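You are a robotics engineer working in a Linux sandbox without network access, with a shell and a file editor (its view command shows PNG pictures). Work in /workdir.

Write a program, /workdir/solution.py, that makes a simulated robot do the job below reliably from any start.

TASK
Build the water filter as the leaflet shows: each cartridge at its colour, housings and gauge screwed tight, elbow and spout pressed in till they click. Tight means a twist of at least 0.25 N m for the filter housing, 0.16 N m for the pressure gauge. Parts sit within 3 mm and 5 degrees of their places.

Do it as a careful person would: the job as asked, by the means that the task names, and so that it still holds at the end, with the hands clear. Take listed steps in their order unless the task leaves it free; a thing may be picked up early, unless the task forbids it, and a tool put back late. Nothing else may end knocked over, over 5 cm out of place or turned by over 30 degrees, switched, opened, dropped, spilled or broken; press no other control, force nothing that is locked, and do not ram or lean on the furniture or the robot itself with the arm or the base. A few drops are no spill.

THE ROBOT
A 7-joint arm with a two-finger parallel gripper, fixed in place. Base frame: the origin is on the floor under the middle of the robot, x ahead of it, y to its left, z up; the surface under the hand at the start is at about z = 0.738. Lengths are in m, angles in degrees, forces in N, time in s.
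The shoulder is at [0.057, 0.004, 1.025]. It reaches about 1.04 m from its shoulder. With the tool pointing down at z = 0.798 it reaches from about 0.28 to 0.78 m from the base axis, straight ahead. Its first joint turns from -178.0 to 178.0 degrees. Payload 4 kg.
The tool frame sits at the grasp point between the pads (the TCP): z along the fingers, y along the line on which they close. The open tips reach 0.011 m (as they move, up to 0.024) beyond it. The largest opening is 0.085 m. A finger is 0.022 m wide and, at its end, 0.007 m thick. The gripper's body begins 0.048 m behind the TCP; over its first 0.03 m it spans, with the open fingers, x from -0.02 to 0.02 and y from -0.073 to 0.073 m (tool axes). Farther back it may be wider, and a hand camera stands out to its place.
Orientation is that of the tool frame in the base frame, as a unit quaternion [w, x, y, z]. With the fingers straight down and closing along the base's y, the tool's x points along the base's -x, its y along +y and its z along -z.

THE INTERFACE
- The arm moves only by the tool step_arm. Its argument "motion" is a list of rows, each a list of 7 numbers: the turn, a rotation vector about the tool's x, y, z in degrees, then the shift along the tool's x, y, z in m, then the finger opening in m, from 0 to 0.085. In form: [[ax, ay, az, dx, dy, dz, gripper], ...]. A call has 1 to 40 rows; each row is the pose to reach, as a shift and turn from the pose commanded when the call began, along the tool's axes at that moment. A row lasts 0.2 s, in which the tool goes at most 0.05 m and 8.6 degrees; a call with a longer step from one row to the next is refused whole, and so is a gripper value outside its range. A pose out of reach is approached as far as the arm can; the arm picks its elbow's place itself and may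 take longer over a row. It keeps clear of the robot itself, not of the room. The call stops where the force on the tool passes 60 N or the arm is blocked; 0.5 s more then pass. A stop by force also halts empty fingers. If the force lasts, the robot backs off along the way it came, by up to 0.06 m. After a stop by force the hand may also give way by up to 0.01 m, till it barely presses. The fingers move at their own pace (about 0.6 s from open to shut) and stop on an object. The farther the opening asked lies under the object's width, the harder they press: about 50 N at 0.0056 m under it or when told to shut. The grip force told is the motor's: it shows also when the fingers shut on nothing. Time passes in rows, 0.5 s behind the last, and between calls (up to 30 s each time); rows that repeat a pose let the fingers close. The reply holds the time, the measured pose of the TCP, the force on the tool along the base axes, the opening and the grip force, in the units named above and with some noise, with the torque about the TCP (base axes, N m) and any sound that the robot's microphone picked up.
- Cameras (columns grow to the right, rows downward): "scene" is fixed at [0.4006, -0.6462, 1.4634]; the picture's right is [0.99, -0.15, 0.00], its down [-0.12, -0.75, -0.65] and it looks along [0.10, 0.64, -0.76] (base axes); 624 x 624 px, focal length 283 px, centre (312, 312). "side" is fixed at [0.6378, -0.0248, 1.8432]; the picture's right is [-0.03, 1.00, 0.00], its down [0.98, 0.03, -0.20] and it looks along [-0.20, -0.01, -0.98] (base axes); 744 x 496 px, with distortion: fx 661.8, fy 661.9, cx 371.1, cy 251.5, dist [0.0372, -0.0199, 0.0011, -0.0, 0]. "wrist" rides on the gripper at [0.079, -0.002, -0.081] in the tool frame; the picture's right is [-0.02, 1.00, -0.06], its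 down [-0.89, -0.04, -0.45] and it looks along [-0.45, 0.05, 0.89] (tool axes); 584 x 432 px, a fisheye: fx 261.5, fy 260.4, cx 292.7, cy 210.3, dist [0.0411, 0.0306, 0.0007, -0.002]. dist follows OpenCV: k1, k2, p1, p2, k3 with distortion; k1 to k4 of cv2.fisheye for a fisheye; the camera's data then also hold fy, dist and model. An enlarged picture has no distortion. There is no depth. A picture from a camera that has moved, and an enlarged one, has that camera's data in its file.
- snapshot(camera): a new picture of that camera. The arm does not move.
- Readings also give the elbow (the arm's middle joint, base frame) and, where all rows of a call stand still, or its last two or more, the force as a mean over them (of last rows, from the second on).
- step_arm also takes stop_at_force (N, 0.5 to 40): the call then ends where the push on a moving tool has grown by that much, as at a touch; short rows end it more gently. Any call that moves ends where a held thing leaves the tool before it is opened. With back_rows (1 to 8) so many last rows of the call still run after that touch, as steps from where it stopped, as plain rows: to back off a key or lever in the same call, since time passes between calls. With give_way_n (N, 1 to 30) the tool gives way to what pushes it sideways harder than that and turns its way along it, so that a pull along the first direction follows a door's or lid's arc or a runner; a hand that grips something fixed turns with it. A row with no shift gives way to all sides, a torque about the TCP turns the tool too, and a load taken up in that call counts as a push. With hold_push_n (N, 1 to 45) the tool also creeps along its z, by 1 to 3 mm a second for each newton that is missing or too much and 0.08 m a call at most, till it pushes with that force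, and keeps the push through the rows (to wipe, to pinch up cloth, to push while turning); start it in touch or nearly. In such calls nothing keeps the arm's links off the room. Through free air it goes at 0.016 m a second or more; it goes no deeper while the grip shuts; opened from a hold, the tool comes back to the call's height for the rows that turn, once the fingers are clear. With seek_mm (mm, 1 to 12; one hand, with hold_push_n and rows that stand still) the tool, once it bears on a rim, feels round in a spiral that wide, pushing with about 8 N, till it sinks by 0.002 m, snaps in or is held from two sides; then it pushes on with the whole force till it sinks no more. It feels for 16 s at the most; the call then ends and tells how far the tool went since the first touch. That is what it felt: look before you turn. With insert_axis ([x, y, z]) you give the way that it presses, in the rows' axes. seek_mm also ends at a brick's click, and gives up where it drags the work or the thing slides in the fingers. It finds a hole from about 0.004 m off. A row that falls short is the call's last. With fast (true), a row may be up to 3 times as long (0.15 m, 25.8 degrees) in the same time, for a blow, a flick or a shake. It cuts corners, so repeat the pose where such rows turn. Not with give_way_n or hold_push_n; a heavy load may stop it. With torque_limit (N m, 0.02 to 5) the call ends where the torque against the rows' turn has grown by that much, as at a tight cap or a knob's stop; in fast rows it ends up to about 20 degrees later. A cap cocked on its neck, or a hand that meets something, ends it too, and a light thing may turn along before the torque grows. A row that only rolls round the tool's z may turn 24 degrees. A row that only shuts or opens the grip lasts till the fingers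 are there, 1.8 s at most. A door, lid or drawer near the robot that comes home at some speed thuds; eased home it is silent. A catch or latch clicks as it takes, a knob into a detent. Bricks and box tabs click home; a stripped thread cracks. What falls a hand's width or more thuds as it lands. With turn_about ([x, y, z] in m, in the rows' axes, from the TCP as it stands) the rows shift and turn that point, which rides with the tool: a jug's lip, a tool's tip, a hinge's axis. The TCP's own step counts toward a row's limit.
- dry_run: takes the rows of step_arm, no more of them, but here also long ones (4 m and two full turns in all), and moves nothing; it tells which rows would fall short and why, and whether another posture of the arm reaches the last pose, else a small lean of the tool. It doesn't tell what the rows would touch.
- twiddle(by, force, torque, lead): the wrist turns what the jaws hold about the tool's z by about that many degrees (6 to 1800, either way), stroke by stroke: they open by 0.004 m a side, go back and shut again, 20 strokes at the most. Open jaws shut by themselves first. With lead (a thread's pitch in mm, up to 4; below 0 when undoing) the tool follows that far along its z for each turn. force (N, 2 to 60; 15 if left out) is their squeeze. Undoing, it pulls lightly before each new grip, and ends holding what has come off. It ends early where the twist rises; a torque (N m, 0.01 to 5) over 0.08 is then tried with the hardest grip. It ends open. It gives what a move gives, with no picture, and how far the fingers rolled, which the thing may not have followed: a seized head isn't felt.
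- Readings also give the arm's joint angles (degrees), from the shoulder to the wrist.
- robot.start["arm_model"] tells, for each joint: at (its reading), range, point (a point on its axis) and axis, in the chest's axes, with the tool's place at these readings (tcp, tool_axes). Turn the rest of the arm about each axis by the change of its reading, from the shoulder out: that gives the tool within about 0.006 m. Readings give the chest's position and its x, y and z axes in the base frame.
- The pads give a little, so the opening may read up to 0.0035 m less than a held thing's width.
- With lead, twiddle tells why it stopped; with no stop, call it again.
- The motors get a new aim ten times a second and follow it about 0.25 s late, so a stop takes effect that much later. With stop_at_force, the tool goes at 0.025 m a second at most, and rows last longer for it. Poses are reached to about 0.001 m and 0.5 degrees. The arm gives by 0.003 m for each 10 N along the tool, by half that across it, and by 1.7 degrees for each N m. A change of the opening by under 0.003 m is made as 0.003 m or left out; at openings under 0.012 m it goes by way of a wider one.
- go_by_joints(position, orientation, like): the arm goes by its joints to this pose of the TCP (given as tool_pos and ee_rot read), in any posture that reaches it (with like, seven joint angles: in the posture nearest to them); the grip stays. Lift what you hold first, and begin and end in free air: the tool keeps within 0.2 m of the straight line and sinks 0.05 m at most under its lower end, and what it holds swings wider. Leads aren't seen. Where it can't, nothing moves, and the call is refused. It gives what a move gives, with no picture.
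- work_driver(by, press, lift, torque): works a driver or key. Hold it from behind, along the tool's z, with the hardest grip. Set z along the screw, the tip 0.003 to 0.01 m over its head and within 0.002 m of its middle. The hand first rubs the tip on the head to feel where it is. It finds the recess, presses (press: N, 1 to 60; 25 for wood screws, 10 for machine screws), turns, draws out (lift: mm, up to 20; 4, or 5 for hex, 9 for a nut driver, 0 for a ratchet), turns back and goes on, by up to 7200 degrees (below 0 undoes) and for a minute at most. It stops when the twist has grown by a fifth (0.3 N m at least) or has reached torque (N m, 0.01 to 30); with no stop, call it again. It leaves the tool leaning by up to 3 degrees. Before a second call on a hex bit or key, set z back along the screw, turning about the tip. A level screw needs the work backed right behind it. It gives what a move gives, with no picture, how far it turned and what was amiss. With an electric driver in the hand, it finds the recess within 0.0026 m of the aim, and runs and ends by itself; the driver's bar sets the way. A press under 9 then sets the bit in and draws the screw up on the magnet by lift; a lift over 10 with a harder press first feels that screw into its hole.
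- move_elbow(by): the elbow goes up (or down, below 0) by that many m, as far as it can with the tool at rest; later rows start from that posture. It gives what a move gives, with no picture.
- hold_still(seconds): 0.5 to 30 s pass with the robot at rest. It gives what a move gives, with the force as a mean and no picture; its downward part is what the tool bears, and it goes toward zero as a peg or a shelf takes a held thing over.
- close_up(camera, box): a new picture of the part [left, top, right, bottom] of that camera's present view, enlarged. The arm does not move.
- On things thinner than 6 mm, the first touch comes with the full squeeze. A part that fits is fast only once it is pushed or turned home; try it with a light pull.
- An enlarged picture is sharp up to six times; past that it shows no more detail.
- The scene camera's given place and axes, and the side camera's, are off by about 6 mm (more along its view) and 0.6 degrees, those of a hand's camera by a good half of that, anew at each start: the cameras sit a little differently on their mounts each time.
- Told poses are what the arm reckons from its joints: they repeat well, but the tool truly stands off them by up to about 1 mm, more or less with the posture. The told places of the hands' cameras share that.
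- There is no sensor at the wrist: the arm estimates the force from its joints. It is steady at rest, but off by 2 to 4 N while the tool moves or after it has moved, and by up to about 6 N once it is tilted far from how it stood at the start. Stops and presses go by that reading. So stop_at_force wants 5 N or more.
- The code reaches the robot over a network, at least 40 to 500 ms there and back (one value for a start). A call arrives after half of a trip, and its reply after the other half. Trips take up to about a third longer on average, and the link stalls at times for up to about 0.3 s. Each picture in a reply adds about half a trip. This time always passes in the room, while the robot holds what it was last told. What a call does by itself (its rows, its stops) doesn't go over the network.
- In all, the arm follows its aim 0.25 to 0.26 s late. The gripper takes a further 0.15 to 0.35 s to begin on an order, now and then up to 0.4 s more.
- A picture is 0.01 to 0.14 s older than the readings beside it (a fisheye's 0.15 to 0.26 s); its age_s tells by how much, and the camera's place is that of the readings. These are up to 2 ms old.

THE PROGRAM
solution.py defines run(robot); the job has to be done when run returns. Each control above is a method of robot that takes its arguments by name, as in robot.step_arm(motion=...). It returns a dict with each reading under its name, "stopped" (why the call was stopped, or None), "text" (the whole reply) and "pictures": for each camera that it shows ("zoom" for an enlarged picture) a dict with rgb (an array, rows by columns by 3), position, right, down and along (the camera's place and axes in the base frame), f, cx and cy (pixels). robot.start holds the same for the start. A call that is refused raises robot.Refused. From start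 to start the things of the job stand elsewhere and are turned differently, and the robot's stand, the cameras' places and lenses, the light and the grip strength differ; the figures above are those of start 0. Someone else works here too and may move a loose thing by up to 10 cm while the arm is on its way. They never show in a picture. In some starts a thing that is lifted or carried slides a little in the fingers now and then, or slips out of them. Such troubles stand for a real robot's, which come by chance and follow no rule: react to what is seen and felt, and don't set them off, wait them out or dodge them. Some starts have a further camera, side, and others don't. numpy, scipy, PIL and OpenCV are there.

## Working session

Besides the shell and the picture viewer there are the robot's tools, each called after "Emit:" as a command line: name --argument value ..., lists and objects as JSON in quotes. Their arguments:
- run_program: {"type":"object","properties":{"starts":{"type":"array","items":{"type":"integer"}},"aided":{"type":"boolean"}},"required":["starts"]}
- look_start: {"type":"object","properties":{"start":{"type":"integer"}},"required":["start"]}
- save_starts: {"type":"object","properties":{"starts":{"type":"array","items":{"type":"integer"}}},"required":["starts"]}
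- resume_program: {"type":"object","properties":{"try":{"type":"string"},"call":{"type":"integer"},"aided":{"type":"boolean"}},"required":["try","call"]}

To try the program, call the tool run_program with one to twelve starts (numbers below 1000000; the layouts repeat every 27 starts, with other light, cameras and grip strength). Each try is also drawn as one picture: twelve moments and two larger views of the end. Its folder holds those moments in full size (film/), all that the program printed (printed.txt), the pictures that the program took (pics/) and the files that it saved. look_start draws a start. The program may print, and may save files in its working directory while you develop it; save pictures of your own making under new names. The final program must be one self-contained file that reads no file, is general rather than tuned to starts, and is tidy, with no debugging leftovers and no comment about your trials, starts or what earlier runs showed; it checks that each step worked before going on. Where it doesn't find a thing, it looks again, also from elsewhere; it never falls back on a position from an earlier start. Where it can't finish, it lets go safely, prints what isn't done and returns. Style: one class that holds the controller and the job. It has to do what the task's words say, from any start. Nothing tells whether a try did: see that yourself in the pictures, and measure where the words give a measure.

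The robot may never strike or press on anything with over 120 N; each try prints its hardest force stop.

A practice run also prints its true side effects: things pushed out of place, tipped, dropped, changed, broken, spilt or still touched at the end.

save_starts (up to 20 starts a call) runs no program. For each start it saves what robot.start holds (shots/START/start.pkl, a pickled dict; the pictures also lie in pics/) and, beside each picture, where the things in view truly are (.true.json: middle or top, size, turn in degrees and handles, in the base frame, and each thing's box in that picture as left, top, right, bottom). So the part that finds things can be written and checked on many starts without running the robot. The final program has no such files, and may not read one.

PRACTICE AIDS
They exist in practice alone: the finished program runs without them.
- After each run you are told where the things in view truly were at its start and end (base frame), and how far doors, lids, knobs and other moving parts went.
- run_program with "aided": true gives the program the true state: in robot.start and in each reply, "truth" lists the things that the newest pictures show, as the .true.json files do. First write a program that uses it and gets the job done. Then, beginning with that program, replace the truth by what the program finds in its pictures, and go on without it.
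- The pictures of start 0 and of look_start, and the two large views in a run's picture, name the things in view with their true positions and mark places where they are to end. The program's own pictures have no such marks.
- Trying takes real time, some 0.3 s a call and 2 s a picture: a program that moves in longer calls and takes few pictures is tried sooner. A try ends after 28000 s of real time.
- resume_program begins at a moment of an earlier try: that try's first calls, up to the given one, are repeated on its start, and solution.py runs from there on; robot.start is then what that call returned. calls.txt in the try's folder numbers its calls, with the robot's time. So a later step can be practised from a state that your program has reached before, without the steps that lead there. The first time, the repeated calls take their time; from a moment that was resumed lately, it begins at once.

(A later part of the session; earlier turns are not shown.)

```bash
cd /workdir && cat src/d_job.py
```

```text
# ---------------------------------------------------------------------------------------------- the job

# Heights of a part's foot over the table, in nominal mm: where it first comes to rest in its seat, and when home.
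SEATED = {"ring": (34, 34), "cartridge": (34, 34), "housing": (49.7, 37.2), "gauge": (44.3, 39.7),
          "elbow": (37.6, 35.5), "spout": (35.1, 33.1)}
STEMS = {"gauge": 13, "elbow": 15.5, "spout": 18}
TWIST = {"housing": (0.42, 0.58), "gauge": (0.29, 0.44)}  # N m: the least that is accepted, and what is aimed for
SEARCH_ORDER = ("leaflet", "block", "housing", "cartridge", "ring", "elbow", "spout", "gauge")
SEEN, SURE = 0.4, 0.55  # agreement of outline and picture from which a thing counts as seen, and as beyond doubt


class FilterBuilder:
    """Controls the arm and builds the filter. A step that goes wrong raises RuntimeError and is begun anew."""

    def __init__(self, robot):
        self.robot = robot
        self.reading = robot.start
        self.aim = self.tool
        self.opening = 0.085
        self.sounds = ""
        self.mount = np.eye(4)
        self.lens = make_view(robot.start["pictures"]["wrist"], self.tool, self.gap, self.mount)
        self.camera = inverse(self.tool) @ self.lens.pose
        self.table = 0.738
        self.base = None
        self.things = []
        self.held = None
        self.last_held_at = None
        self.mirages = []
        self.grip_family = None
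        self.failed_grips = []
        self.waits = []
        self.surveys = 0
        self.table_area = None
        self.seats = [Record(kind=kind, at=at, part=None, colour=None) for kind in PARTS
                      for at in ([PORTS[kind]] if kind in PORTS else sorted(BOSSES, key=lambda at: abs(at[0])))]

    # ------------------------------------------------------------------ the arm

    @property
    def tool(self):
        pose = shift(self.reading["tool_pos"])
        pose[:3, :3] = Rotation.from_quat(np.roll(self.reading["ee_rot"], -1)).as_matrix()
        return pose

    @property
    def joints(self):
        return np.array(self.reading["joint angles"])

    @property
    def gap(self):
        return self.reading["finger_gap"]

    def step(self, rows, **options):
        """Runs rows of turn and shift at the present opening; tells whether they were stopped."""
        reply = self.robot.step_arm(motion=[[*map(float, row), float(self.opening)] for row in rows], **options)
        self.note(reply, self.aim @ shift(rows[-1][3:]) @ turn(rows[-1][:3], 1))
        return reply["stopped"] is not None

    def note(self, reply, aim):
        """Takes in a reply, and keeps track of the commanded pose from which the next rows count."""
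        self.reading = reply
        self.aim = self.tool if reply["stopped"] else aim
        self.sounds += str(reply.get("heard") or "")
        if self.held:
            self.last_held_at = np.r_[self.tool[:2, 3], self.table + 0.03]
            if self.gap < 0.4 * self.held.width or "left the tool" in str(reply["stopped"]):
                kind, self.held = self.held.kind, None
                raise RuntimeError(f"the {kind} slipped out of the fingers")

    def pause(self):
        self.note(self.robot.hold_still(seconds=0.5), self.aim)

    def set_fingers(self, opening):
        self.opening = min(opening, 0.085)
        self.step([np.zeros(6)])

    def way_to(self, target):
        step = inverse(self.aim) @ target
        return np.r_[rotation_vector(step), step[:3, 3]]

    def short_of(self, target):
        """How far the tool has yet to go along its axis to a pose."""
        return (inverse(self.tool) @ target)[2, 3]

    def move(self, target, pace=0.02, **options):
        """Goes straight to a pose."""
        way = self.way_to(target)
        count = int(max(norm(way[:3]) / 8, norm(way[3:]) / pace)) + 1
        if self.step(np.linspace(0, way, count + 1)[1:], **options):
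            raise RuntimeError(f"a move was stopped: {self.reading['stopped']}")
        lag = self.way_to(self.tool)
        if norm(self.reading["force"]) < 7 and (norm(lag[:3]) > 0.9 or norm(lag[3:]) > 1.4 * MM):
            self.aim = self.tool

    def align(self, target):
        """Goes straight to a pose and corrects what is left over."""
        for _ in range(3):
            way = self.way_to(target)
            if norm(way[:3]) > 0.2 or norm(way[3:]) > 0.2 * MM:
                self.move(target)

    def feel(self, target, firmly=False):
        """Goes straight to a pose, the last bit slowly; tells whether a touch stopped it.

        The jolt of setting off can pass for a touch, so after a stop right at the beginning it goes on more firmly.
        """
        way, start = self.way_to(target), self.tool[:3, 3]
        length = norm(way[3:])
        left = np.r_[np.arange(0, 6 * MM, MM), np.arange(6 * MM, 0.17, 5 * MM)]
        touched = self.step(np.outer(1 - left[left < length][::-1] / length, way), stop_at_force=11 if firmly else 8)
        early = norm(self.tool[:3, 3] - start) < (5 * MM if length > 0.025 else MM)
        return self.feel(target, True) if touched and early and not firmly else touched

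    def swing(self, joints, halvings=4):
        """Goes to a posture by the joints; a refused way is cut in halves, and its smallest pieces go straight."""
        pose = tool_pose(joints)
        position, orientation = pose[:3, 3].tolist(), np.roll(Rotation.from_matrix(pose[:3, :3]).as_quat(), 1).tolist()
        try:
            self.note(self.robot.go_by_joints(position=position, orientation=orientation, like=joints.tolist()), pose)
        except self.robot.Refused:
            if halvings:
                self.swing(halfway(self.joints, joints), halvings - 1)
                self.swing(joints, halvings - 1)
            else:
                self.move(pose)
        if self.reading["stopped"]:
            raise RuntimeError(f"a move was stopped: {self.reading['stopped']}")

    def obstacles(self, but=None):
        """All known things, leaving out one and, with a ring that lies on it, the rest."""
        support = "rest" if but and self.lies_on_rest(but) else None
        return [thing for thing in (self.base, *self.things) if thing and thing is not but and thing.kind != support]

    def lies_on_rest(self, thing):
        return thing.kind == "ring" and thing.pose[2, 3] > self.table + 0.01

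    def hand(self, gap):
        return hand_spheres(gap, self.camera[:3, 3])

    def loaded_hand(self):
        load = [np.pad(apply(self.held.pose, self.held.shape.skin), ((0, 0), (0, 1)))] if self.held else []
        return np.vstack([self.hand(self.gap), *load])

    def route(self, goal):
        """The postures along a low path that keeps hand and load well clear, or failing that just clear."""
        spheres, ends = self.loaded_hand(), [tool_pose(self.joints), tool_pose(goal)]
        end_room = clearances(spheres, ends, self.obstacles(), self.table).min(0) - 2 * MM
        inmost, outmost = outreach(spheres, ends)

        @lru_cache(maxsize=None)
        def room_and_need(first, last):
            count = int(max(abs(np.subtract(last, first)) * LEVERS) / 4) + 2
            poses = np.array([tool_pose(joints) for joints in np.linspace(first, last, count)])
            near, far = outreach(spheres, poses)
            if near < min(BODY_RADIUS, inmost - 0.03) or far > max(WORK_RADIUS, outmost + 0.03):
                return -np.inf, 0
            need = np.min([room + 0.1 * norm((poses - end)[:, :3, 3]) for room, end in zip(end_room, ends)], axis=0)
            return clearances(spheres, poses, self.obstacles(), self.table).min(0), np.minimum(need, 0.025)

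        def is_clear(caution, first, last):
            room, need = room_and_need(tuple(first), tuple(last))
            return np.all(room >= np.minimum(need, caution * need))

        paths = (find_path(self.joints, goal, partial(is_clear, caution)) for caution in (0.9, 0.5, 0.15))
        legs = next(filter(None, paths), None)
        if legs is None:
            raise RuntimeError("there is no clear path")
        return [joints for leg in legs for joints in hops(*leg)]

    def travel(self, goal):
        """Goes to a posture round all obstacles."""
        for joints in self.route(goal):
            self.swing(joints)

    # ------------------------------------------------------------------ looking

    def picture(self, points=None, of_load=False):
        """A view from where the hand is: all of it, or enlarged round some points."""
        self.pause()
        if points is None:
            reply = self.robot.snapshot(camera="wrist")
        else:
            lens = changed(self.lens, pose=self.tool @ self.camera @ self.mount)
            size, scale = np.array(lens.free.shape[::-1]), pixel_size(lens, points.mean(0))
            pixels = project(lens, points).clip(0, size)
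            half = np.clip(max(np.ptp(pixels, axis=0).max() / 2 + 0.02 / scale, 0.055 / scale), 48, 190)
            centre = np.clip((pixels.min(0) + pixels.max(0)) / 2, half, size - half)
            reply = self.robot.close_up(camera="wrist", box=np.r_[centre - half, centre + half].astype(int).tolist())
        picture, = reply["pictures"].values()
        return make_view(picture, self.tool, self.gap, self.mount, None if of_load else self.held)

    def viewpoint(self, target, bearing, lean, distance, roll=0):
        """The tool's pose that looks at a point past the fingers; the bearing counts from straight outward."""
        sight = turn(Z, heading(target - SHOULDER)) @ turn(turn(Z, bearing)[:3, 1], -lean) @ turn(Z, 180 + roll)
        return shift(target) @ sight @ HAND_DOWN @ shift(-distance * Z) @ turn(Y, 10) @ shift(-self.camera[:3, 3])

    def look_round(self, thing, count=2):
        """Enlarged views of a thing from clearly different sides, where least hides it."""
        target, others, views = middle_of(thing), self.obstacles(but=thing), []
        points = apply(thing.pose, thing.shape.skin)
        options = []
        for bearing, lean, distance in product(range(0, 360, 45), (18, 35, 48), (0.26, 0.36)):
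            tool = self.viewpoint(target, bearing, lean, distance)
            joints, cost = easiest_posture([tool])
            if cost < np.inf and clearances(self.loaded_hand(), [tool], [thing, *others], self.table).min() >= ROOMY:
                eye = apply(tool, self.camera[:3, 3])
                cost += 4 * np.mean(is_hidden(points[::7], eye, others)) + 5 * distance + lean / 60
                options.append((cost, joints, eye))
        while options and len(views) < count:
            _, joints, eye = min(options, key=lambda option: option[0] + abs(option[1] - self.joints).max() / 150)
            if self.attempt(self.travel, joints):
                views.append(self.picture(points))
            options = [option for option in options if angle(option[2] - target, eye - target) > 32]
        if not views:
            raise RuntimeError(f"there is no place to look at the {thing.kind} from")
        return views

    def sweep(self, radius, lean, bearings):
        """Wide views along an arc high over the table.

        After a setback there are also enlarged ones of where a part may have fallen, and after more, of all below.
        """
        views = []
        for bearing in bearings:
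            eye = shift((*SHOULDER[:2], self.table + 0.45)) @ turn(Z, bearing) @ shift(radius * X)
            joints, cost = easiest_posture([eye @ turn(Y, -lean) @ turn(X, 180) @ shift(-self.camera[:3, 3])])
            if cost < np.inf:
                self.travel(joints)
                views.append(self.picture())
                below = eye[:3, 3] - 0.42 * Z
                if self.failed_grips and self.last_held_at is not None and norm(self.last_held_at - below) < 0.3:
                    views.append(self.picture(self.last_held_at + 0.17 * CIRCLE))
                elif len(self.failed_grips) > 1:
                    views.append(self.picture(below + 0.17 * CIRCLE))
        return views

    def find_base(self, offset=0):
        """Finds the base, looking from further places if need be; gives the views."""
        views = []
        for radius, bearings in ((0.55, (40, 5, -30)), (0.66, (-20, 20, 60)), (0.47, (60, 20, -20))):
            views += self.sweep(radius, 15, np.add(bearings, offset))
            chart = make_map(views, (0.1, -0.6), (1.0, 0.8), 0.006)
            models = [self.base] if self.base else [make_thing("base", shift(self.table * Z), scale)
                                                    for scale in (0.92, 0.95, 0.98, 1.01, 1.04, 1.07)]
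            fits = [fit(views, guess, (10, 10, 8, 0.3, 0.3, 5), (12, 8, 6, 4, 3, 2), calibrate=not self.base)
                    for model in models for guess in propose(chart, model, 2)]
            best = max(fits, key=lambda base: base.score, default=None)
            if best and best.score > 0.5:
                self.base = best
                return views
        raise RuntimeError("the base isn't in sight")

    def calibrate(self, views, table=None):
        """Measures the kit's scale and the camera's seat on the empty base, and the table's height unless given."""
        if table:
            self.base.pose[2, 3] = table
        slack = (10, 10, 0 if table else 10, 0.1, 0.1, 3)
        self.base = fit(views, self.base, slack, (12, 8, 6, 4, 2, 1.5, 1), calibrate=True)
        self.table = self.base.pose[2, 3]
        self.mount = self.mount @ self.base.mount
        for view in views:
            view.pose = view.pose @ self.base.mount

    def feel_table_height(self):
        """The table's height from two light touches on the base plate, or None unless they agree.

        The pictures alone can hardly tell a lower table from a camera that sits elsewhere on the hand.
        """
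        spheres, options, errors = self.hand(0), [], []
        for at, roll in product(BARE_SPOTS, range(0, 360, 30)):
            tool = self.spot_on(self.base, at, PLATE_TOP) @ turn(Z, roll) @ HAND_DOWN @ shift(-tip_reach(0) * Z)
            poses = [tool @ shift(-back * Z) for back in (STAND_OFF, 0.015, -0.01)]
            joints, cost = easiest_posture(poses)
            options.append((cost + crowding(spheres, poses, self.things, self.table), joints, tool))
        cost, joints, tool = min(options, key=lambda option: option[0])
        if cost == np.inf:
            return None
        self.set_fingers(0)
        self.travel(joints)
        while len(errors) < 2 and self.feel(shift((errors[0] - 5 * MM if errors else -0.014) * Z) @ tool):
            errors.append(self.short_of(tool))
            self.move(shift((errors[-1] + 3 * MM) * Z) @ tool)
        self.move(shift(STAND_OFF * Z) @ tool, pace=0.01)
        return self.table + errors[1] if len(errors) == 2 and np.ptp(errors) < MM else None

    def study_base(self, wide_views):
        """Calibrates on close views of the base and a touch, and reads the colour of each cartridge's place."""
        views = []
< truncated lines 292-767 >
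...d part into a berth, dabbing round in rings where it catches; tells whether it went in.

        Where the fingers let a stem in by a few mm only, it counts as in from half of that, or once it has sunk
        clearly below the level at which the other dabs ended.
        """
        over, levels = self.aim, []
        depth = berth.rim + MM - (tool @ self.held.pose)[2, 3]
        allowed = np.clip(depth / 2, 1.7 * MM, 4 * MM) if self.held.kind in STEMS else 4 * MM
        inner = [0 * Z, 1.5 * CIRCLE[::8]]
        for offset in MM * np.vstack([*inner, 3 * CIRCLE[::4], *inner, 4.5 * CIRCLE[::3]]):
            if levels:
                self.move(shift(offset + (levels[-1] + 3 * MM) * Z) @ tool)
            self.feel(shift(offset - 2 * MM * Z) @ tool)
            levels.append(self.tool[2, 3] - tool[2, 3])
            sunk = levels[-1] < min(4 * MM, np.median(levels) - 2.5 * MM)
            if levels[-1] < allowed or sunk or berth.rim == self.table:
                self.move(shift(offset + (levels[-1] + 0.4 * MM) * Z) @ tool)
                return True
        self.move(over)
        return False

    def put(self, berths):
        """Puts the held part down in the best of the berths and lets go; gives the part as it is then."""
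        for _ in range(2):
            berth, tool = self.hover(berths)
            if self.lower(berth, tool):
                break
            self.find_base()
        else:
            raise RuntimeError(f"the {self.held.kind} doesn't go in")
        part = self.load()
        part.pose[2, 3] = berth.pose[2, 3]
        self.things.append(part)
        self.waits = [] if berth.seat else [*self.waits, berth.pose]
        self.release(part)
        seen = part.kind in ("cartridge", *TWIST) and self.glance(part, (1.5, 1.5, 1, 1.5, 1.5, 15), least=SURE).seen
        if not (seen and berth.seat and self.sits_in(berth.seat, part)):
            self.examine(part)
        return part

    def offset_from(self, seat, part):
        """How far a part is from home: sideways and upward (mm), and its lean and turn (degrees)."""
        local = inverse(self.spot_on(self.base, seat.at, SEATED[seat.kind][1])) @ part.pose
        return Record(aside=norm(local[:2, 3]) / MM, above=local[2, 3] / MM, lean=angle(local[:3, 2], Z),
                      turn=heading(local[:, 0]) * (part.kind not in ROUND))

    def sits_in(self, seat, part):
        off, (first, home) = self.offset_from(seat, part), SEATED[seat.kind]
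        if first == home:
            return off.aside < 4.5 and off.above < 4 and off.lean < 7
        return off.aside < 8 and off.above < first - home + 6 and off.lean < 20

    def thumb_on(self, ring, seat):
        """Wipes the high side of a ring that has caught on its boss off the rim, with the shut finger tips."""
        outward = -unit(ring.pose[:3, 2] * (1, 1, 0))
        tips = self.spot_on(self.base, seat.at, PORT_TOP)[:3, 3] + 0.021 * ring.scale * outward
        tools = [shift(tips + tip_reach(0) * Z) @ turn(Z, heading(outward) + roll) @ HAND_DOWN for roll in (90, -90)]
        (joints, cost), tool = min(((easiest_posture([shift(0.025 * Z) @ tool, tool]), tool) for tool in tools),
                                   key=lambda option: option[0][1])
        if cost == np.inf:
            raise RuntimeError("the ring is out of reach")
        self.set_fingers(0)
        self.travel(joints)
        self.feel(shift(-1.5 * MM * Z) @ tool)
        self.move(shift(0.012 * outward - 1.5 * MM * Z) @ tool, pace=1.5 * MM)
        self.feel(shift(0.012 * outward - 0.011 * Z) @ tool)
        self.move(shift(0.016 * outward + 0.04 * Z) @ tool, pace=0.01)
        ring.pose = self.seat_berth(seat).pose
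        self.examine(ring)

    def push_clear(self, part):
        """Pushes a part that the fingers can't get round away from what stands beside it."""
        stroke = self.plan_push(part) if part.score > SURE else None
        if stroke is None or stroke.cost == np.inf:
            raise RuntimeError(f"the {part.kind} can't be gripped where it lies")
        self.set_fingers(0)
        self.travel(stroke.joints)
        if self.feel(stroke.start):
            raise RuntimeError(f"the fingers met something on their way to the {part.kind}")
        self.feel(stroke.end)
        part.pose = shift(stroke.shift + (self.tool - stroke.end)[:3, 3]) @ part.pose
        self.move(shift(-4 * MM * unit(stroke.shift)) @ self.aim @ shift(-STAND_OFF * Z), pace=0.01)
        self.examine(part)

    def roll(self, degrees, pace, **options):
        """Rolls the tool about its axis; tells whether that was stopped."""
        count = min(40, int(abs(degrees) / pace) + 1)
        return self.step(np.linspace(0, (0, 0, degrees, 0, 0, 0), count + 1)[1:], **options)

    def tighten(self, twist):
        """Turns on in small steps, for as long as the twist, measured at rest, is under the one asked for."""
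        for _ in range(10):
            self.roll(1.5, 1)
            if self.reading["torque"][2] > twist:
                return

    def base_turned_along(self, part):
        """Whether the base is seen to have turned about a part that is screwed into it."""
        views, axis = [self.picture(apply(self.base.pose, self.base.shape.cloud))], shift(part.pose[:3, 3])
        guesses = [changed(self.base, pose=axis @ turn(Z, -degrees) @ inverse(axis) @ self.base.pose)
                   for degrees in range(0, 45, 4)]
        fits = [fit(views, guess, (2, 2, 0.7, 0.1, 0.1, 2), (7, 5, 3, 2, 1.5), self.things) for guess in guesses]
        best = max(fits, key=lambda base: base.score)
        return best.score > SURE and heading((inverse(self.base.pose) @ best.pose)[:, 0]) < -3

    def screw(self, part):
        """Screws a seated part down, stroke by stroke, until the twist that letting go takes away is enough.

        The base stands loose, but it takes more than the twist asked for to turn it on the table.
        """
        grip = self.plan_twist(part, [-220])
        self.reach_for(part, grip)
        start, turned, (enough, aimed) = self.aim, 0, TWIST[part.kind]
        while turned < 2000:
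            self.shut_on(part, grip)
            stopped = self.roll(-grip.turn, 8, hold_push_n=5, torque_limit=aimed)
            if stopped:
                self.tighten(aimed)
            loaded = self.reading["torque"][2]
            rolled = (heading((inverse(start) @ self.tool)[:, 0]) + 10) % 360 - 10
            height = self.tool[2, 3] - start[2, 3]
            self.set_fingers(grip.width + 0.008)
            twist = loaded - self.reading["torque"][2]
            if stopped and twist > enough:
                print(f"The {part.kind} is tight at {twist:.2f} N m.")
                self.release()
                return
            aimed = TWIST[part.kind][1] + stopped * max(0, self.reading["torque"][2])
            turned += max(rolled, 30)
            self.roll(-rolled, 23)
            self.align(shift(height * Z) @ start)
            if stopped and self.base_turned_along(part):
                print(f"The {part.kind} is so tight that the base turns along.")
                self.release()
                return
        raise RuntimeError(f"the {part.kind} doesn't get tight")

    def orient(self, part, seat):
        """Turns a seated part the right way, measuring it anew after every larger turn, and ends holding it."""
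        for _ in range(6):
            self.check_base()
            off = self.offset_from(seat, part).turn
            grip = self.plan_twist(part, [-off, 360 * np.sign(off) - off] if part.kind == "elbow" else [-off])
            self.reach_for(part, grip)
            self.shut_on(part, grip)
            height = (self.offset_from(seat, part).above + 1) * MM
            upright = self.spot_on(self.base, seat.at, SEATED[seat.kind][1]) @ shift(height * Z)
            for degrees in np.linspace(off, off + grip.turn, int(abs(grip.turn) / 30) + 2)[1:]:
                self.move(upright @ turn(Z, degrees) @ grip.local)
            if abs(off) < 6 and abs(off + grip.turn) < 1:
                return
            part.pose = upright @ turn(Z, off + grip.turn)
            self.release()
            self.examine(part)
        raise RuntimeError(f"the {part.kind} can't be turned the right way")

    def press(self, part, seat):
        """Presses a seated part straight down, ever harder, until it clicks."""
        self.orient(part, seat)
        self.pause()
        idle = np.array(self.reading["force"])
        for _ in range(30):
            push = self.reading["force"] - idle
            if "snap" in self.sounds or norm(self.reading["force"]) > 54:
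                break
            way = MM * np.r_[np.clip(0.1 * push[:2], -1, 1), -2 if push[2] < 40 else -1.2]
            if self.step([np.r_[0, 0, 0, way @ self.aim[:3, :3]]]):
                break
        self.release()
        if "snap" not in self.sounds:
            raise RuntimeError(f"the {part.kind} didn't click")
        print(f"The {part.kind} clicked.")

    # ------------------------------------------------------------------ the steps

    def seat_by_colour(self, cartridge):
        """A cartridge's seat when all loose ones are paired with the open seats so that the colours agree best."""
        loose = [cartridge] + [other for other in self.things_of("cartridge")
                               if other is not cartridge and other.score > SURE]

        def mismatch(seats):
            return sum(norm(seat.colour - part.colour) ** 2 for seat, part in zip(seats, loose))

        return min(permutations(self.open_seats("cartridge")), key=mismatch)[0]

    def seat_for(self, part):
        """The open seat that a part sits in, or else the next one that it belongs in."""
        if part.kind == "cartridge":
            return self.seat_by_colour(part)
        seats = self.open_seats(part.kind)
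        return next((seat for seat in seats if self.offset_from(seat, part).aside < 30), seats[0])

    def rank(self, part):
        """Parts that lie on the base come first, being in the others' way; then those that are easiest to get at."""
        on_base = distance_to(self.base, (*middle_of(part)[:2], self.table + 0.02)) < 0
        cost = 0 if on_base else self.plan_transfer(part, [self.seat_berth(self.seat_for(part))]).cost
        return part.score < SEEN, cost

    def mount_next(self, kind):
        """Takes a part to its seat, by way of other places if it needs another grip, and makes it fast."""
        parts = self.things_of(kind)
        if not parts:
            raise RuntimeError(f"no {kind} is in sight")
        part = parts[0] if len(parts) == 1 else min(parts, key=self.rank)
        self.examine(part)
        seat, earlier_loss = self.seat_for(part), self.last_held_at

        def berths():
            return [self.seat_berth(seat), *self.side_berths(part)]

        for _ in range(7):
            if self.sits_in(seat, part):
                break
            if kind == "ring" and self.offset_from(seat, part).aside < 6:
                self.thumb_on(part, seat)
                continue
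            grip = self.plan_transfer(part, berths())
            if grip.cost == np.inf:
                self.push_clear(part)
                continue
            self.take(part, grip)
            part = self.put(berths)
        else:
            raise RuntimeError(f"the {kind} doesn't stay in its seat")
        if kind in TWIST:
            self.screw(part)
        elif kind in PORTS and "snap" not in self.sounds:
            self.press(part, seat)
        self.confirm(part, seat)
        self.last_held_at = earlier_loss

    def confirm(self, part, seat):
        """Checks that a part is home, and from then on counts it as a piece of the base."""
        if part.kind not in ("ring", "cartridge"):
            part.pose = self.spot_on(self.base, seat.at, SEATED[seat.kind][1])
            self.examine(part)
            self.check_base()
            off = self.offset_from(seat, part)
            if max(off.aside, abs(off.above)) > 3 or max(off.lean, abs(off.turn)) > 5:
                raise RuntimeError(f"the {part.kind} isn't home")
        seat.part = inverse(self.base.pose) @ part.pose
        self.things = [thing for thing in self.things if thing is not part]
        size = MM * self.base.scale
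        mounted = [(None, apply(seat.part, corners * size) / size)
                   for seat in self.seats if seat.part is not None for _, corners in SHAPES[seat.kind]]
        self.base.shape = make_shape(SHAPES["base"] + mounted, self.base.scale)

    def attempt(self, action, *arguments):
        """Runs an action; tells whether it went through."""
        try:
            action(*arguments)
        except (RuntimeError, self.robot.Refused) as trouble:
            print(f"Setback: {trouble}")
            return False
        return True

    def lay_aside(self):
        """Lays the held part on a free piece of the table, however it is held."""
        spot = self.free_spots()[0][0]
        over = shift(spot + 0.16 * Z) @ turn(Z, heading(spot - SHOULDER)) @ turn(X, 180)
        joints, cost = easiest_posture([over])
        if cost < np.inf:
            self.attempt(self.travel, joints)
        self.feel(shift(-0.165 * Z) @ self.aim)
        self.release()

    def let_go(self):
        """Leaves the hand empty and above things; a part that it carries is first set down."""
        self.attempt(self.pause)
        if self.held:
            self.attempt(self.put, lambda: self.side_berths(self.held))
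        if self.held:
            self.attempt(self.lay_aside)
        if self.held or clearances(self.hand(self.gap), [self.tool], self.obstacles(), self.table).min() < 0.012:
            self.release()
        if self.tool[2, 3] < self.table + 0.22:
            self.travel(raised(self.joints, 0.1))

    def go_home(self):
        """Takes the hand high over the table, with the elbow up."""
        home = shift((0.42, 0, self.table + 0.41))
        if self.base:
            self.travel(easiest_posture([home @ turn(X, 180)])[0])
        else:
            self.move(shift(home[:3, 3] - self.tool[:3, 3]) @ self.tool, pace=0.04)
            self.swing(easiest_posture([home @ turn(X, 180)])[0])

    def build(self):
        self.attempt(self.go_home)
        going_well = False
        for kind in PARTS:
            self.sounds = ""
            while self.open_seats(kind) and len(self.failed_grips) < 6:
                going_well = (going_well or self.attempt(self.survey)) and self.attempt(self.mount_next, kind)
                self.failed_grips = [] if going_well else [*self.failed_grips, self.grip_family]
                self.grip_family = None
                if not going_well:
                    self.attempt(self.let_go)
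        self.attempt(self.go_home)
        missing = [seat.kind for seat in self.seats if seat.part is None]
        print(f"Not done: {', '.join(missing)}" if missing else "The filter is built.")


def run(robot):
    FilterBuilder(robot).build()
```

```bash
cd /workdir && sed -n 288,540p src/d_job.py
```

```text
    def study_base(self, wide_views):
        """Calibrates on close views of the base and a touch, and reads the colour of each cartridge's place."""
        views = []
        for stand in ((0, 28, 0.42, 0), (70, 30, 0.3, -20), (0, 5, 0.28, -100), (0, 12, 0.36, 150), (-70, 30, 0.3, 30)):
            tool = self.viewpoint(middle_of(self.base), *stand)
            joints, cost = easiest_posture([tool])
            if cost < np.inf and clearances(self.hand(self.gap), [tool], self.obstacles(), self.table).min() >= ROOMY:
                self.travel(joints)
                views.append(self.picture(apply(self.base.pose, self.base.shape.cloud)))
        self.calibrate(views + wide_views)
        self.calibrate(views + wide_views, self.feel_table_height())
        for seat in self.open_seats("cartridge"):
            label = box((-10, 0, 10), (-2, 2), (0,)) + LABELS[BOSSES.index(seat.at)]
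            seat.colour = colour_at(views, apply(self.base.pose, label * MM * self.base.scale))

    def survey(self):
        """Looks over the whole table, from other places each time, and finds all that is on it.

        The work doesn't begin on one look that leaves a thing in doubt, for it may stand in the hand's way.
        """
        self.set_fingers(0.085)
        offset = (0, 8, -8, 4, -4)[self.surveys % 5]
        self.surveys += 1
        views = self.find_base(offset)
        bearing = heading(middle_of(self.base) - SHOULDER) + offset
        views += self.sweep(0.70, 22, bearing + np.array([-45, -25, -5, 15, 35]))
        views += self.sweep(0.45, 12, bearing + np.array([40, 10, -20, -50]))
        if self.table_area is None:
            self.calibrate(views)
            self.take_stock(views)
            self.table_area = None
            self.study_base(views)
            self.things = []
        self.take_stock(views)
        seen = [thing.kind for thing in self.things if thing.score > SEEN]
        if self.surveys == 1 and any(seen.count(kind) < PARTS.get(kind, 1) for kind in SEARCH_ORDER):
            self.survey()

    def depth_in_area(self, point):
        """How far a point lies inside the piece of the table that the kit was laid out on."""
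        if self.table_area is None:
            return 0
        return cv2.pointPolygonTest(self.table_area, tuple(map(float, point[:2])), True)

    def take_stock(self, views):
        """Finds, of each kind, as many things as aren't mounted yet."""
        charts = {cell: make_map(views, (0.05, -0.7), (1.15, 0.95), cell) for cell in (0.003, 0.006)}
        known, self.things = self.things, self.things_of("rest")
        for kind in SEARCH_ORDER:
            count = len(self.open_seats(kind)) if kind in PARTS else 1
            chart = charts[0.006 if kind == "leaflet" else 0.003]
            if kind == "block":
                self.things += self.find_block(chart, known)
            elif count:
                self.things += self.find(kind, count, chart, self.obstacles(), known)
            if kind == "ring":
                self.note_layout()
        for cartridge in self.things_of("cartridge"):
            cartridge.colour = colour_of(best_views(views, cartridge, self.obstacles(but=cartridge), 3), cartridge)

    def note_layout(self):
        """The seal rest lies under the row of rings, and between the things that are clearly seen there is table."""
        spots = np.array([middle_of(ring) for ring in self.things if self.lies_on_rest(ring)])
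        if len(spots) == PARTS["ring"] and not self.things_of("rest"):
            along = np.linalg.svd(spots - spots.mean(0))[2][0]
            pose = shift((*spots.mean(0)[:2], self.table)) @ turn(Z, heading(along))
            self.things.append(make_thing("rest", pose, self.base.scale))
        if self.table_area is None:
            seen = [self.base, *(thing for thing in self.things if thing.score > SEEN)]
            corners = np.vstack([apply(thing.pose, thing.shape.cloud) for thing in seen])
            self.table_area = cv2.convexHull(corners[:, :2].astype(np.float32))

    @property
    def next_kind(self):
        return next((seat.kind for seat in self.seats if seat.part is None), None)

    def things_of(self, kind):
        return [thing for thing in self.things if thing.kind == kind]

    def open_seats(self, kind):
        return [seat for seat in self.seats if seat.kind == kind and seat.part is None]

    def spot_on(self, holder, at, height):
        """The upright pose at nominal coordinates on the base or the block."""
        return holder.pose @ shift(np.array([*at, height]) * MM * holder.scale)

    def holes_for(self, kind, block):
        """The poses in which a fitting can stand in the block."""
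        return [self.spot_on(block, at, BLOCK_TOP - STEMS[kind]) for at in BLOCK_HOLES if kind in STEMS]

    def standing_guesses(self, kind, holes):
        """A thing of this kind as it may stand in each of the holes, turned any way."""
        tilt = {"ring": 8, "spout": 3}.get(kind, 1.5)
        return [changed(make_thing(kind, hole @ turn(Z, yaw) @ turn(X, 3 * (kind == "spout")), self.base.scale),
                        slack=(3, 3, 2, tilt, tilt, 10), hint=0.4 if kind == "gauge" else 0.6)
                for hole in holes for yaw in range(0, 360, 360 if kind in ROUND else 15)]

    def usual_guesses(self, kind, chart, others):
        """Where a thing of this kind may be: on the table or the rest, in a hole of the block or in its seat."""
        scale, count = self.base.scale, 8 if chart.size.max() > 200 else 3
        floors = (0, REST_TOP) if kind == "ring" else (0,)
        lying = [guess for attitude, floor in product(attitudes(kind), floors)
                 for guess in propose(chart, resting(kind, attitude, self.table + floor * MM, scale), count, others)]
        holes = [hole for block in self.things_of("block") for hole in self.holes_for(kind, block)]
        if kind == self.next_kind:
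            holes += [self.spot_on(self.base, seat.at, z) for seat in self.open_seats(kind) for z in set(SEATED[kind])]
        low, high = chart.low, chart.low + chart.size * chart.cell
        on_chart = [hole for hole in holes if np.all((low < hole[:2, 3]) & (hole[:2, 3] < high))]
        return lying + self.standing_guesses(kind, on_chart)

    def odd_guesses(self, kind, views, others, spot, reach):
        """Where round a spot a thing may be that has fallen onto or against another."""
        chart = make_map(views, spot - reach - 0.08, spot + reach + 0.08, 0.002 if reach < 0.25 else 0.003)
        scale, guesses = self.base.scale, []
        models = [resting(kind, attitude, self.table + floor * MM * scale, scale)
                  for attitude, floor in product(odd_attitudes(kind), (0, REST_TOP, PLATE_TOP, PORT_TOP))]
        for guess in sorted((guess for model in models for guess in propose(chart, model, 6, others)),
                            key=lambda guess: 0.1 * norm(middle_of(guess) - spot) / reach - guess.hint):
            neighbours = sum(norm(middle_of(guess) - middle_of(other)) < reach / 7 for other in guesses)
            if len(guesses) < 40 and neighbours < 4:
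                guesses.append(guess)
        guesses += [make_thing(kind, self.spot_on(self.base, seat.at, 45) @ turn(axis, 20), scale)
                    for seat in self.open_seats(kind) for axis in CIRCLE[::8]]
        return [changed(guess, slack=(5, 5, 8, 10, 10, 10)) for guess in guesses]

    def find(self, kind, count, chart, others, known, near=None):
        """The most credible things of a kind on a map; odd poses count only where they fit clearly better."""
        def best_of(guesses, others):
            for guess, (mirage_kind, place) in product(guesses, self.mirages):
                guess.hint *= 0.5 if mirage_kind == kind and norm(middle_of(guess) - place) < 0.02 else 1
            guesses = [changed(guess, hint=guess.hint * min(1, 1.3 + 3 * self.depth_in_area(middle_of(guess))))
                       for guess in guesses if self.depth_in_area(middle_of(guess)) > -0.3
                       and (near is None or norm(middle_of(guess) - near) < 0.04)]
            filled = [seat for seat in self.seats if seat.kind == kind and seat.part is not None]
            return [thing for thing in settle(chart.views, guesses, others)
                    if all(self.offset_from(seat, thing).aside > 12 for seat in filled)]

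        again = [changed(thing) for thing in known if thing.kind == kind]
        found = best_of(again + self.usual_guesses(kind, chart, others), others)[:count]
        limit = 0.72 if kind == "ring" else SURE
        sure = [thing for thing in found if thing.score > limit]
        spot, reach = (self.last_held_at, 0.08 + 0.08 * len(self.failed_grips)) if near is None else (near, 0.04)
        if len(sure) == count or kind != self.next_kind or spot is None:
            return found
        doubtful = [thing for thing in found if thing.score <= limit]
        odd = best_of(self.odd_guesses(kind, chart.views, others + sure, spot, reach), others + sure)
        rivals = sorted(doubtful + [changed(thing, score=thing.score - 0.08) for thing in odd],
                        key=lambda thing: doubt(thing) / (1 + norm(middle_of(thing) - spot)))
        return distinct(sure + rivals)[:count]

    def find_block(self, chart, known):
        """Of the things that look like the fitting block, the likeliest, where a spout standing in it counts too.

        Each is fitted again from all sides, since its upper and lower edges are easily taken for each other.
        """
        def joint_doubt(block):
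            holes = self.holes_for("spout", block)
            spouts = settle(chart.views, self.standing_guesses("spout", holes), [block, *others])
            return doubt(block) * max([SEEN] + [spout.score for spout in spouts])

        others, nudges = self.obstacles(), box((0, -3, 3), (0, -3, 3), [0]) * MM
        guesses = [changed(block, pose=block.pose @ shift(nudge))
                   for block, nudge in product(self.find("block", 3, chart, others, known), nudges)]
        return sorted(settle(chart.views, guesses, others), key=joint_doubt)[:1]

    def examine(self, part):
        """Measures a part anew from two sides."""
        views, middle = self.look_round(part), middle_of(part)
        chart = make_map(views, middle - 0.12, middle + 0.12, 0.002)
        found = self.find(part.kind, 1, chart, self.obstacles(but=part), [part], middle)
        if not found or found[0].score < SEEN:
            self.mirages.append((part.kind, middle))
            raise RuntimeError(f"the {part.kind} isn't where it was seen")
        part.pose, part.score = found[0].pose, found[0].score
        if part.kind == "cartridge":
            part.colour = colour_of(views, part)
            if part.pose[2, 2] < 0.2 and part.pose[:3, 2] @ (middle - SHOULDER) > 0:
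                part.pose = part.pose @ shift(2 * part.shape.middle) @ turn(Y, 180)

    def glance(self, thing, slack, reaches=(5, 3, 2, 1.5), least=SEEN):
        """Fits a thing to one view from where the hand is, and takes over the pose if it fits well enough."""
        corners = apply(thing.pose, thing.shape.cloud)
        fitted = fit([self.picture(corners)], thing, slack, reaches, self.obstacles(but=thing))
        if fitted.score > least:
            thing.pose, thing.score = fitted.pose, fitted.score
        drift = norm(apply(fitted.pose, thing.shape.cloud) - corners).max()
        return Record(seen=fitted.score > least, in_view=fitted.points_in_view > 80,
                      unmoved=fitted.score > 0.33 and drift < 3 * MM)

    def glance_at_base(self):
        return self.glance(self.base, (4, 4, 0.7, 0.1, 0.1, 2), (10, 7, 5, 3, 2, 1.5, 1), SURE)

    def check_base(self):
        """Corrects the base's pose, from other places if it doesn't show well from here."""
        base = self.glance_at_base()
        if base.in_view and not base.seen:
            self.find_base()

    def base_has_moved(self):
        """Corrects the base's pose; tells whether its place is in view without it."""
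        base = self.glance_at_base()
        return base.in_view and not (base.seen or base.unmoved)

    def load(self):
        """The held part, posed in the room."""
        return changed(self.held, pose=self.tool @ self.held.pose)

    def measure_load(self):
        """Sees how the held part sits between the fingers, where it may have slid or swivelled.

        One view tells little about depth, so a small shift along the line of sight is hardly believed.
        """
        load, pads = self.load(), self.tool @ shift((tip_reach(self.gap) - 0.009) * Z)
        views, others = [self.picture(apply(load.pose, load.shape.skin), of_load=True)], self.obstacles()
        axis = X if load.kind == "ring" else Y

        def slip(thing):
            return inverse(pads) @ thing.pose @ inverse(load.pose) @ pads

        def merit(thing):
            return thing.score - 0.004 * (norm(slip(thing)[:3, 3]) / MM + norm(rotation_vector(slip(thing))))

        def loose_fits(guesses, reaches):
            fits = [fit(views, guess, (4, 0.7, 4, 1 + 7 * axis[0], 8, 5), reaches, others, pads) for guess in guesses]
            return sorted(fits, key=merit, reverse=True)

        best = fit(views, load, (0.8, 0.7, 0.7, 0.8, 2, 3), (4, 3, 2, 1.5, 1), others, pads)
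        if best.score < 0.75:
            guesses = [changed(load, pose=pads @ turn(axis, swivel) @ shift(slide * MM) @ inverse(pads) @ load.pose)
                       for slide, swivel in product(box((-12, -5, 0, 5, 12), [0], (0, 10)), (0, -10, 10, -25, 25))]
            slid = loose_fits(loose_fits(guesses, (7, 5, 3, 2))[:8], (4, 3, 2, 1.5, 1))[0]
            way, sight = pads[:3, :3] @ slip(slid)[:3, 3], unit((pads - views[0].pose)[:3, 3])
            if merit(slid) > best.score + 0.1:
                best = changed(slid, pose=shift(-0.7 * (norm(way) < 7 * MM) * (way @ sight) * sight) @ slid.pose)
        if best.score > 0.3:
            self.held.pose = inverse(self.tool) @ best.pose

    # ------------------------------------------------------------------ choosing grips and places

    def free_spots(self):
        """A few places on the table with much room round them."""
        grid = box(np.arange(0.2, 0.8, 0.02), np.arange(-0.6, 0.8, 0.02), [self.table + 0.015])
        spots = np.array([spot for spot in grid if self.depth_in_area(spot) > 0.04])
        room = np.min([distance_to(thing, spots) for thing in self.obstacles()], axis=0)
        merit = np.minimum(room, 0.13) - 0.3 * abs(norm((spots - SHOULDER)[:, :2]) - 0.58)
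        chosen = []
        for index in np.argsort(-merit):
            if all(norm(spots[index] - other) > 0.12 for other, _ in chosen) and len(chosen) < 3:
                chosen.append((spots[index], room[index]))
        return chosen

    def seat_berth(self, seat):
```

```bash
cd /workdir && sed -n 540,770p src/d_job.py; cat dev/e24.py | head -20; cat ed.py
```

```text
    def seat_berth(self, seat):
        """A berth says where a part is put down, how high a rim stands there, and from how high it is lowered.

        Elbow and spout are let go a little early, lest they click before they are turned the right way.
        """
        rim = self.spot_on(self.base, seat.at, PORT_TOP)[2, 3]
        foot = SEATED[seat.kind][0] + 4 * (seat.kind not in ROUND)
        above = SEATED["cartridge"][0] + 115 if seat.kind == "housing" else PORT_TOP + 28
        return Record(pose=self.spot_on(self.base, seat.at, foot), rim=rim, cost=0, seat=seat,
                      hover=self.spot_on(self.base, seat.at, above)[2, 3])

    def side_berths(self, part):
        """Places where a part can wait for a better grip; they cost more with every wait, most where it was before."""
        berths = []
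        for block, at in product(self.things_of("block"), BLOCK_HOLES if part.kind in STEMS else ()):
            mouth = self.spot_on(block, at, BLOCK_TOP)[:3, 3]
            if all(distance_to(other, mouth + 0.015 * Z) > 0.03 for other in self.obstacles(but=block)):
                berths.append(Record(pose=self.spot_on(block, at, BLOCK_TOP - STEMS[part.kind]), rim=mouth[2],
                                     hover=mouth[2] + 0.028, cost=5, seat=None))
        for (spot, room), attitude in product(self.free_spots(), attitudes(part.kind)):
            upright = attitude[2, 2] > 0.9
            if room > part.shape.radius + 0.005 and attitude[2, 2] > -0.9 and not (upright and part.kind in STEMS):
                for yaw in (0,) if upright else range(-90, 91, 30):
                    inward = turn(Z, heading(SHOULDER - spot) + yaw - heading(attitude[:, 2]))
                    lying = resting(part.kind, inward @ attitude, self.table, part.scale)
                    pose = shift((spot - middle_of(lying)) * (1, 1, 0)) @ lying.pose
                    effort = 0 if upright else abs(yaw) / 180 + regrip_strain(changed(lying, pose=pose))
                    berths.append(Record(pose=pose, rim=self.table, hover=pose[2, 3] + 0.03, seat=None,
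                                         cost=8 - 3 * attitude[2, 2] + effort))
        for berth, pose in product(berths, self.waits):
            alike = norm((berth.pose - pose)[:3, 3]) < 0.06 and angle(berth.pose[:3, 2], pose[:3, 2]) < 20
            berth.cost += 1 + 3 * alike
        return berths

    def tool_at(self, berth, part, local, width, bearing):
        """The tool's poses over a berth and in it, where the part sinks until it or the fingers come to rest.

        The bearing is that of the part in the berth or, if the part is round, that of the fingers.
        """
        tool = berth.pose @ turn(Z, bearing - heading(local[:, 1]) * (part.kind in ROUND)) @ local
        short = max(0, berth.rim + 1.2 * MM - apply(tool, pad_points(width))[:, 2].min())
        return shift((berth.hover - berth.pose[2, 3]) * Z) @ tool, shift(short * Z) @ tool

    def plan_put(self, part, local, width, berths, limit=np.inf):
        """The cheapest way, under a limit, to put down a part on which the tool has the pose `local`."""
        best, spheres = Record(cost=limit), self.hand(width + 0.01)
        for berth, bearing in product(berths, range(0, 360, 15)):
            spin, upright = abs(wrap(bearing)) * (part.kind not in ROUND), berth.pose[2, 2] > 0.9
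            if berth.cost >= best.cost or spin > upright * (90 if part.kind == "spout" else 180):
                continue
            over, tool = self.tool_at(berth, part, local, width, bearing)
            poses = [over, (over + tool) / 2, tool, tool @ shift(-STAND_OFF * Z)]
            cost = berth.cost + slant(tool) + spin / 150
            if tool[2, 2] < 0.1 and abs(tool[2, 1]) < 0.2 + 0.3 * bool(berth.seat) and cost < best.cost:
                joints, effort = easiest_posture(poses)
                if cost + effort < best.cost:
                    cost += effort + crowding(spheres, poses, self.obstacles(but=part), self.table)
                    best = Record(cost=cost, berth=berth, bearing=bearing, joints=joints) if cost < best.cost else best
        return best

    def plan_take(self, part, grip):
        """Adds to a grip the tool's pose, the opening, the posture to come from and the cost."""
        grip.tool = part.pose @ grip.local
        felt = 3 * MM if part.kind == "ring" else 0
        way_in = [grip.tool @ shift(-back * Z) for back in (STAND_OFF, 0.025, 0.012, felt)]
        grip.joints, effort = easiest_posture([way_in[0], grip.tool, shift(0.03 * Z) @ grip.tool])
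        grip.cost += effort + 1.5 * self.failed_grips.count(grip.family)
        if grip.cost < np.inf:
            others, spares = self.obstacles(but=part), [(0.007, 0.7)] + [(0.014, 0)] * (part.kind != "ring")
            cost, grip.opening = min((crowding(self.hand(grip.width + spare), way_in, others, self.table) + extra,
                                      grip.width + spare) for spare, extra in spares)
            grip.cost += cost + slant(grip.tool) + 3.5 * hides_own_foot(part, apply(grip.local, self.camera[:3, 3]))
            own = clearances(self.hand(grip.width + 3 * MM), way_in, [part], 0).min()
            if part.kind != "ring" and own < -0.5 * MM:
                grip.cost = np.inf
        return grip

    def plan_transfer(self, part, berths):
        """The cheapest grip by which a part can be both taken and put down in one of the berths."""
        best, tried = Record(cost=np.inf), set()
        for grip in sorted((self.plan_take(part, grip) for grip in grips_on(part, self.table)), key=lambda g: g.cost):
            family = grip.family if part.kind in ROUND else id(grip)
            if grip.cost < best.cost and family not in tried:
                tried.add(family)
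                grip.cost += self.plan_put(part, grip.local, grip.width, berths, best.cost).cost
                best = grip if grip.cost < best.cost else best
        return best

    def plan_twist(self, part, turns):
        """The grip from above that turns a seated part farthest toward one of the turns (degrees, upward axis)."""
        options = []
        for grip in grips_on(part, self.table):
            from_above = angle(grip.local[:3, 2], -Z) < (1 if part.kind in ROUND else 31)
            if from_above and self.plan_take(part, grip).cost < np.inf:
                for wanted in turns:
                    angles = np.linspace(0, wanted, int(abs(wanted) / 10) + 2)
                    poses = [part.pose @ turn(Z, degrees) @ shift(-4 * MM * Z) @ grip.local for degrees in angles]
                    room = clearances(self.hand(grip.opening), poses, self.obstacles(but=part), self.table).min(0)
                    count = min(len(follow(grip.joints, poses)), np.argmin(np.r_[room, 0] > MM))
                    if count > 1:
                        reached = angles[count - 1]
                        effort = strain(follow(grip.joints, poses[:count])[-1])
                        options.append(changed(grip, turn=reached, cost=grip.cost + effort + abs(wanted - reached) / 10
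                                               + 3 * (reached != wanted) + abs(wanted) / 180))
        if not options:
            raise RuntimeError(f"there is no room to turn the {part.kind}")
        return min(options, key=lambda option: option.cost)

    def escapes(self, part):
        """For each level direction in which a part can slide, the length that gives it most room, and a cost."""
        skin, others, shifts = apply(part.pose, part.shape.skin[::3]), self.obstacles(but=part), []
        column = np.vstack([skin, skin + 0.06 * Z, skin + 0.12 * Z])

        def room(points):
            return min(0.07, *(distance_to(other, points).min() for other in others))

        for way in CIRCLE[::2]:
            options = []
            for length in np.arange(0.015, 0.155, 0.015):
                if room(skin + length * way) < min(0, room(skin)) - 3 * MM:
                    break
                end = middle_of(part) + length * way
                outside = max(0, -self.depth_in_area(end), norm((end - SHOULDER)[:2]) - 0.67)
                options.append((10 * length + 150 * outside - 100 * room(column + length * way), length))
            shifts += [(*option, way) for option in sorted(options)[:1]]
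        return sorted(shifts, key=lambda option: option[0])

    def plan_push(self, part):
        """The cheapest stroke of the shut finger tips that pushes a part into the open."""
        best, spheres, others = Record(cost=np.inf), self.hand(0), self.obstacles(but=part)
        skin, middle = apply(part.pose, part.shape.skin), middle_of(part)
        leans = [turn(axis, lean) for lean in (0, 25, 45) for axis in (CIRCLE[::6] if lean else [X])]
        hands = [lean @ turn(Z, roll) @ HAND_DOWN @ shift(-tip_reach(0) * Z)
                 for lean in leans for roll in (0, 90, 180, 270)]
        heights = (0, max(middle[2] - 6 * MM, self.table + 1.5 * MM)), (1.5, skin[:, 2].max() - 4 * MM)
        for (cost, length, way), (extra, height), hand in product(self.escapes(part), heights, hands):
            tips = np.r_[middle[:2], height] + (((skin - middle) @ way).min() - 0.017) * way
            start = shift(tips) @ turn(Z, heading(way)) @ hand
            start[2, 3] += height - apply(start, pad_points(0))[:, 2].min()
            cost += extra + slant(start)
            if cost < best.cost:
                stroke = [shift(far * way) @ start for far in np.linspace(0, length + 0.008, 6)]
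                poses = [start @ shift(-STAND_OFF * Z), *stroke]
                joints, effort = easiest_posture(poses)
                if effort < np.inf and (crowding(spheres, poses[:2], [part], self.table)
                                        + crowding(spheres, poses, others, self.table)) < 1.5:
                    best = Record(cost=cost, joints=joints, start=start, end=poses[-1], shift=length * way)
        return best

    # ------------------------------------------------------------------ handling

    def reach_for(self, part, grip):
        """Brings the open fingers round a part, checking on the way that it is still there.

        A ring is so thin that the tips are left pressing lightly on what it lies on.
        """
        self.grip_family = grip.family
        self.set_fingers(max(grip.opening, 0.03))
        self.travel(grip.joints)
        before = part.pose
        if not self.glance(part, (2, 2, 0.5, 0.3, 0.3, 2)).seen:
            raise RuntimeError(f"the {part.kind} has moved")
        if part.kind in ROUND:
            part.pose = part.pose @ turn(Z, -rotation_vector(inverse(before) @ part.pose)[2])
        tool = part.pose @ grip.local
        self.opening = grip.opening
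        self.move(tool @ shift(-(STAND_OFF - 5 * MM) * Z))
        touched = self.feel(tool @ shift(2.2 * MM * (part.kind == "ring") * Z))
        if self.short_of(tool) > 2.5 * MM:
            self.move(tool @ shift(-STAND_OFF * Z), pace=0.01)
            raise RuntimeError(f"the fingers met something on their way to the {part.kind}")
        if touched:
            self.move(tool @ shift((MM * (2 if part.kind == "ring" else -0.7) - self.short_of(tool)) * Z))

    def shut_on(self, part, grip):
        self.set_fingers(0)
        if not grip.width * 0.75 - 2 * MM < self.gap < grip.width + 4 * MM:
            raise RuntimeError(f"the fingers missed the {part.kind}")

    def take(self, part, grip):
        self.reach_for(part, grip)
        self.shut_on(part, grip)
        self.things = [thing for thing in self.things if thing is not part]
        self.held = changed(part, pose=inverse(grip.local), width=grip.width)
        self.move(shift(0.035 * Z) @ self.tool, pace=0.008)
        self.measure_load()

    def release(self, part=None):
        """Stops pushing, opens the fingers a little and draws them back."""
        self.held = None
        if norm(self.way_to(self.tool)[3:]) > 2 * MM:
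            self.move(self.tool)
        self.set_fingers(max(self.gap + 0.01, 0.014))
        if part and part.kind == "elbow" and part.pose[2, 2] > 0.9:
            self.let_down(part)
        self.move(self.aim @ shift(-STAND_OFF * Z), pace=0.01)

    def let_down(self, elbow):
        """Lowers the opened hand as far as there is room, since the elbow may hang on a finger by its barb."""
        for depth in (13, 10, 7, 4):
            poses = [shift(-depth * MM * Z) @ self.aim @ shift(-back * Z) for back in np.linspace(0, STAND_OFF, 4)]
            room = clearances(self.hand(self.gap), poses, self.obstacles(but=elbow), self.table).min()
            if room > 0.3 * MM and len(follow(self.joints, poses)) == len(poses):
                self.feel(poses[0])
                return

    def hover(self, berths):
        """Carries the held part over the best berth until it and the base are seen to be as planned."""
        looked = False
        for _ in range(5):
            plan = self.plan_put(self.held, inverse(self.held.pose), self.held.width, berths())
            if plan.cost == np.inf:
                break
            self.travel(plan.joints)
            seat = plan.berth.seat
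            if seat and self.base_has_moved() and not looked:
                looked = self.find_base()
                continue
            self.measure_load()
            berth = self.seat_berth(seat) if seat else plan.berth
            over, tool = self.tool_at(berth, self.held, inverse(self.held.pose), self.held.width, plan.bearing)
            if norm(self.way_to(over)[:3]) < 6 and norm(self.way_to(over)[3:]) < 0.012:
                self.align(over)
                return berth, tool
        raise RuntimeError(f"the {self.held.kind} can't be put down as it is held")

    def lower(self, berth, tool):
        """Lowers the held part into a berth, dabbing round in rings where it catches; tells whether it went in.

        Where the fingers let a stem in by a few mm only, it counts as in from half of that, or once it has sunk
        clearly below the level at which the other dabs ended.
_fth=FilterBuilder.feel_table_height
def fth(s):
    h=_fth(s);b=[x for x in DEV.truth if x['name']=='filter base']
    log('TOUCH minus vision',h and round((h-s.table)*1e3,2),'minus truth',h and b and round((h+.0298*s.base.scale-b[0]['centre'][2])*1e3,2),b and (b[0]['foot_top_z'],b[0]['size']),round(s.base.scale,4),h)
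    return h if PIN else None
Dev.feel_table_height=fth
# rep(file_letter, old, new) ; fn(file_letter, name, new_text) replaces a whole def
import glob,re
def _p(l): return glob.glob(f'/workdir/src/{l}_*.py')[0] if len(l)==1 else l
def rep(l,a,b,n=1):
    s=open(_p(l)).read();assert s.count(a)>=1 and (n==0 or s.count(a)==n),(s.count(a),a);open(_p(l),'w').write(s.replace(a,b))
def fn(l,name,text):
    s=open(_p(l)).read();m=re.search(rf'^( *)def {name}\(.*\n(?:(?:\1 +.*)?\n)*',s,re.M);old=m.group(0)
    open(_p(l),'w').write(s[:m.start()]+(text.strip('\n')+old[len(old.rstrip('\n')):] if text else '')+s[m.end():])
```

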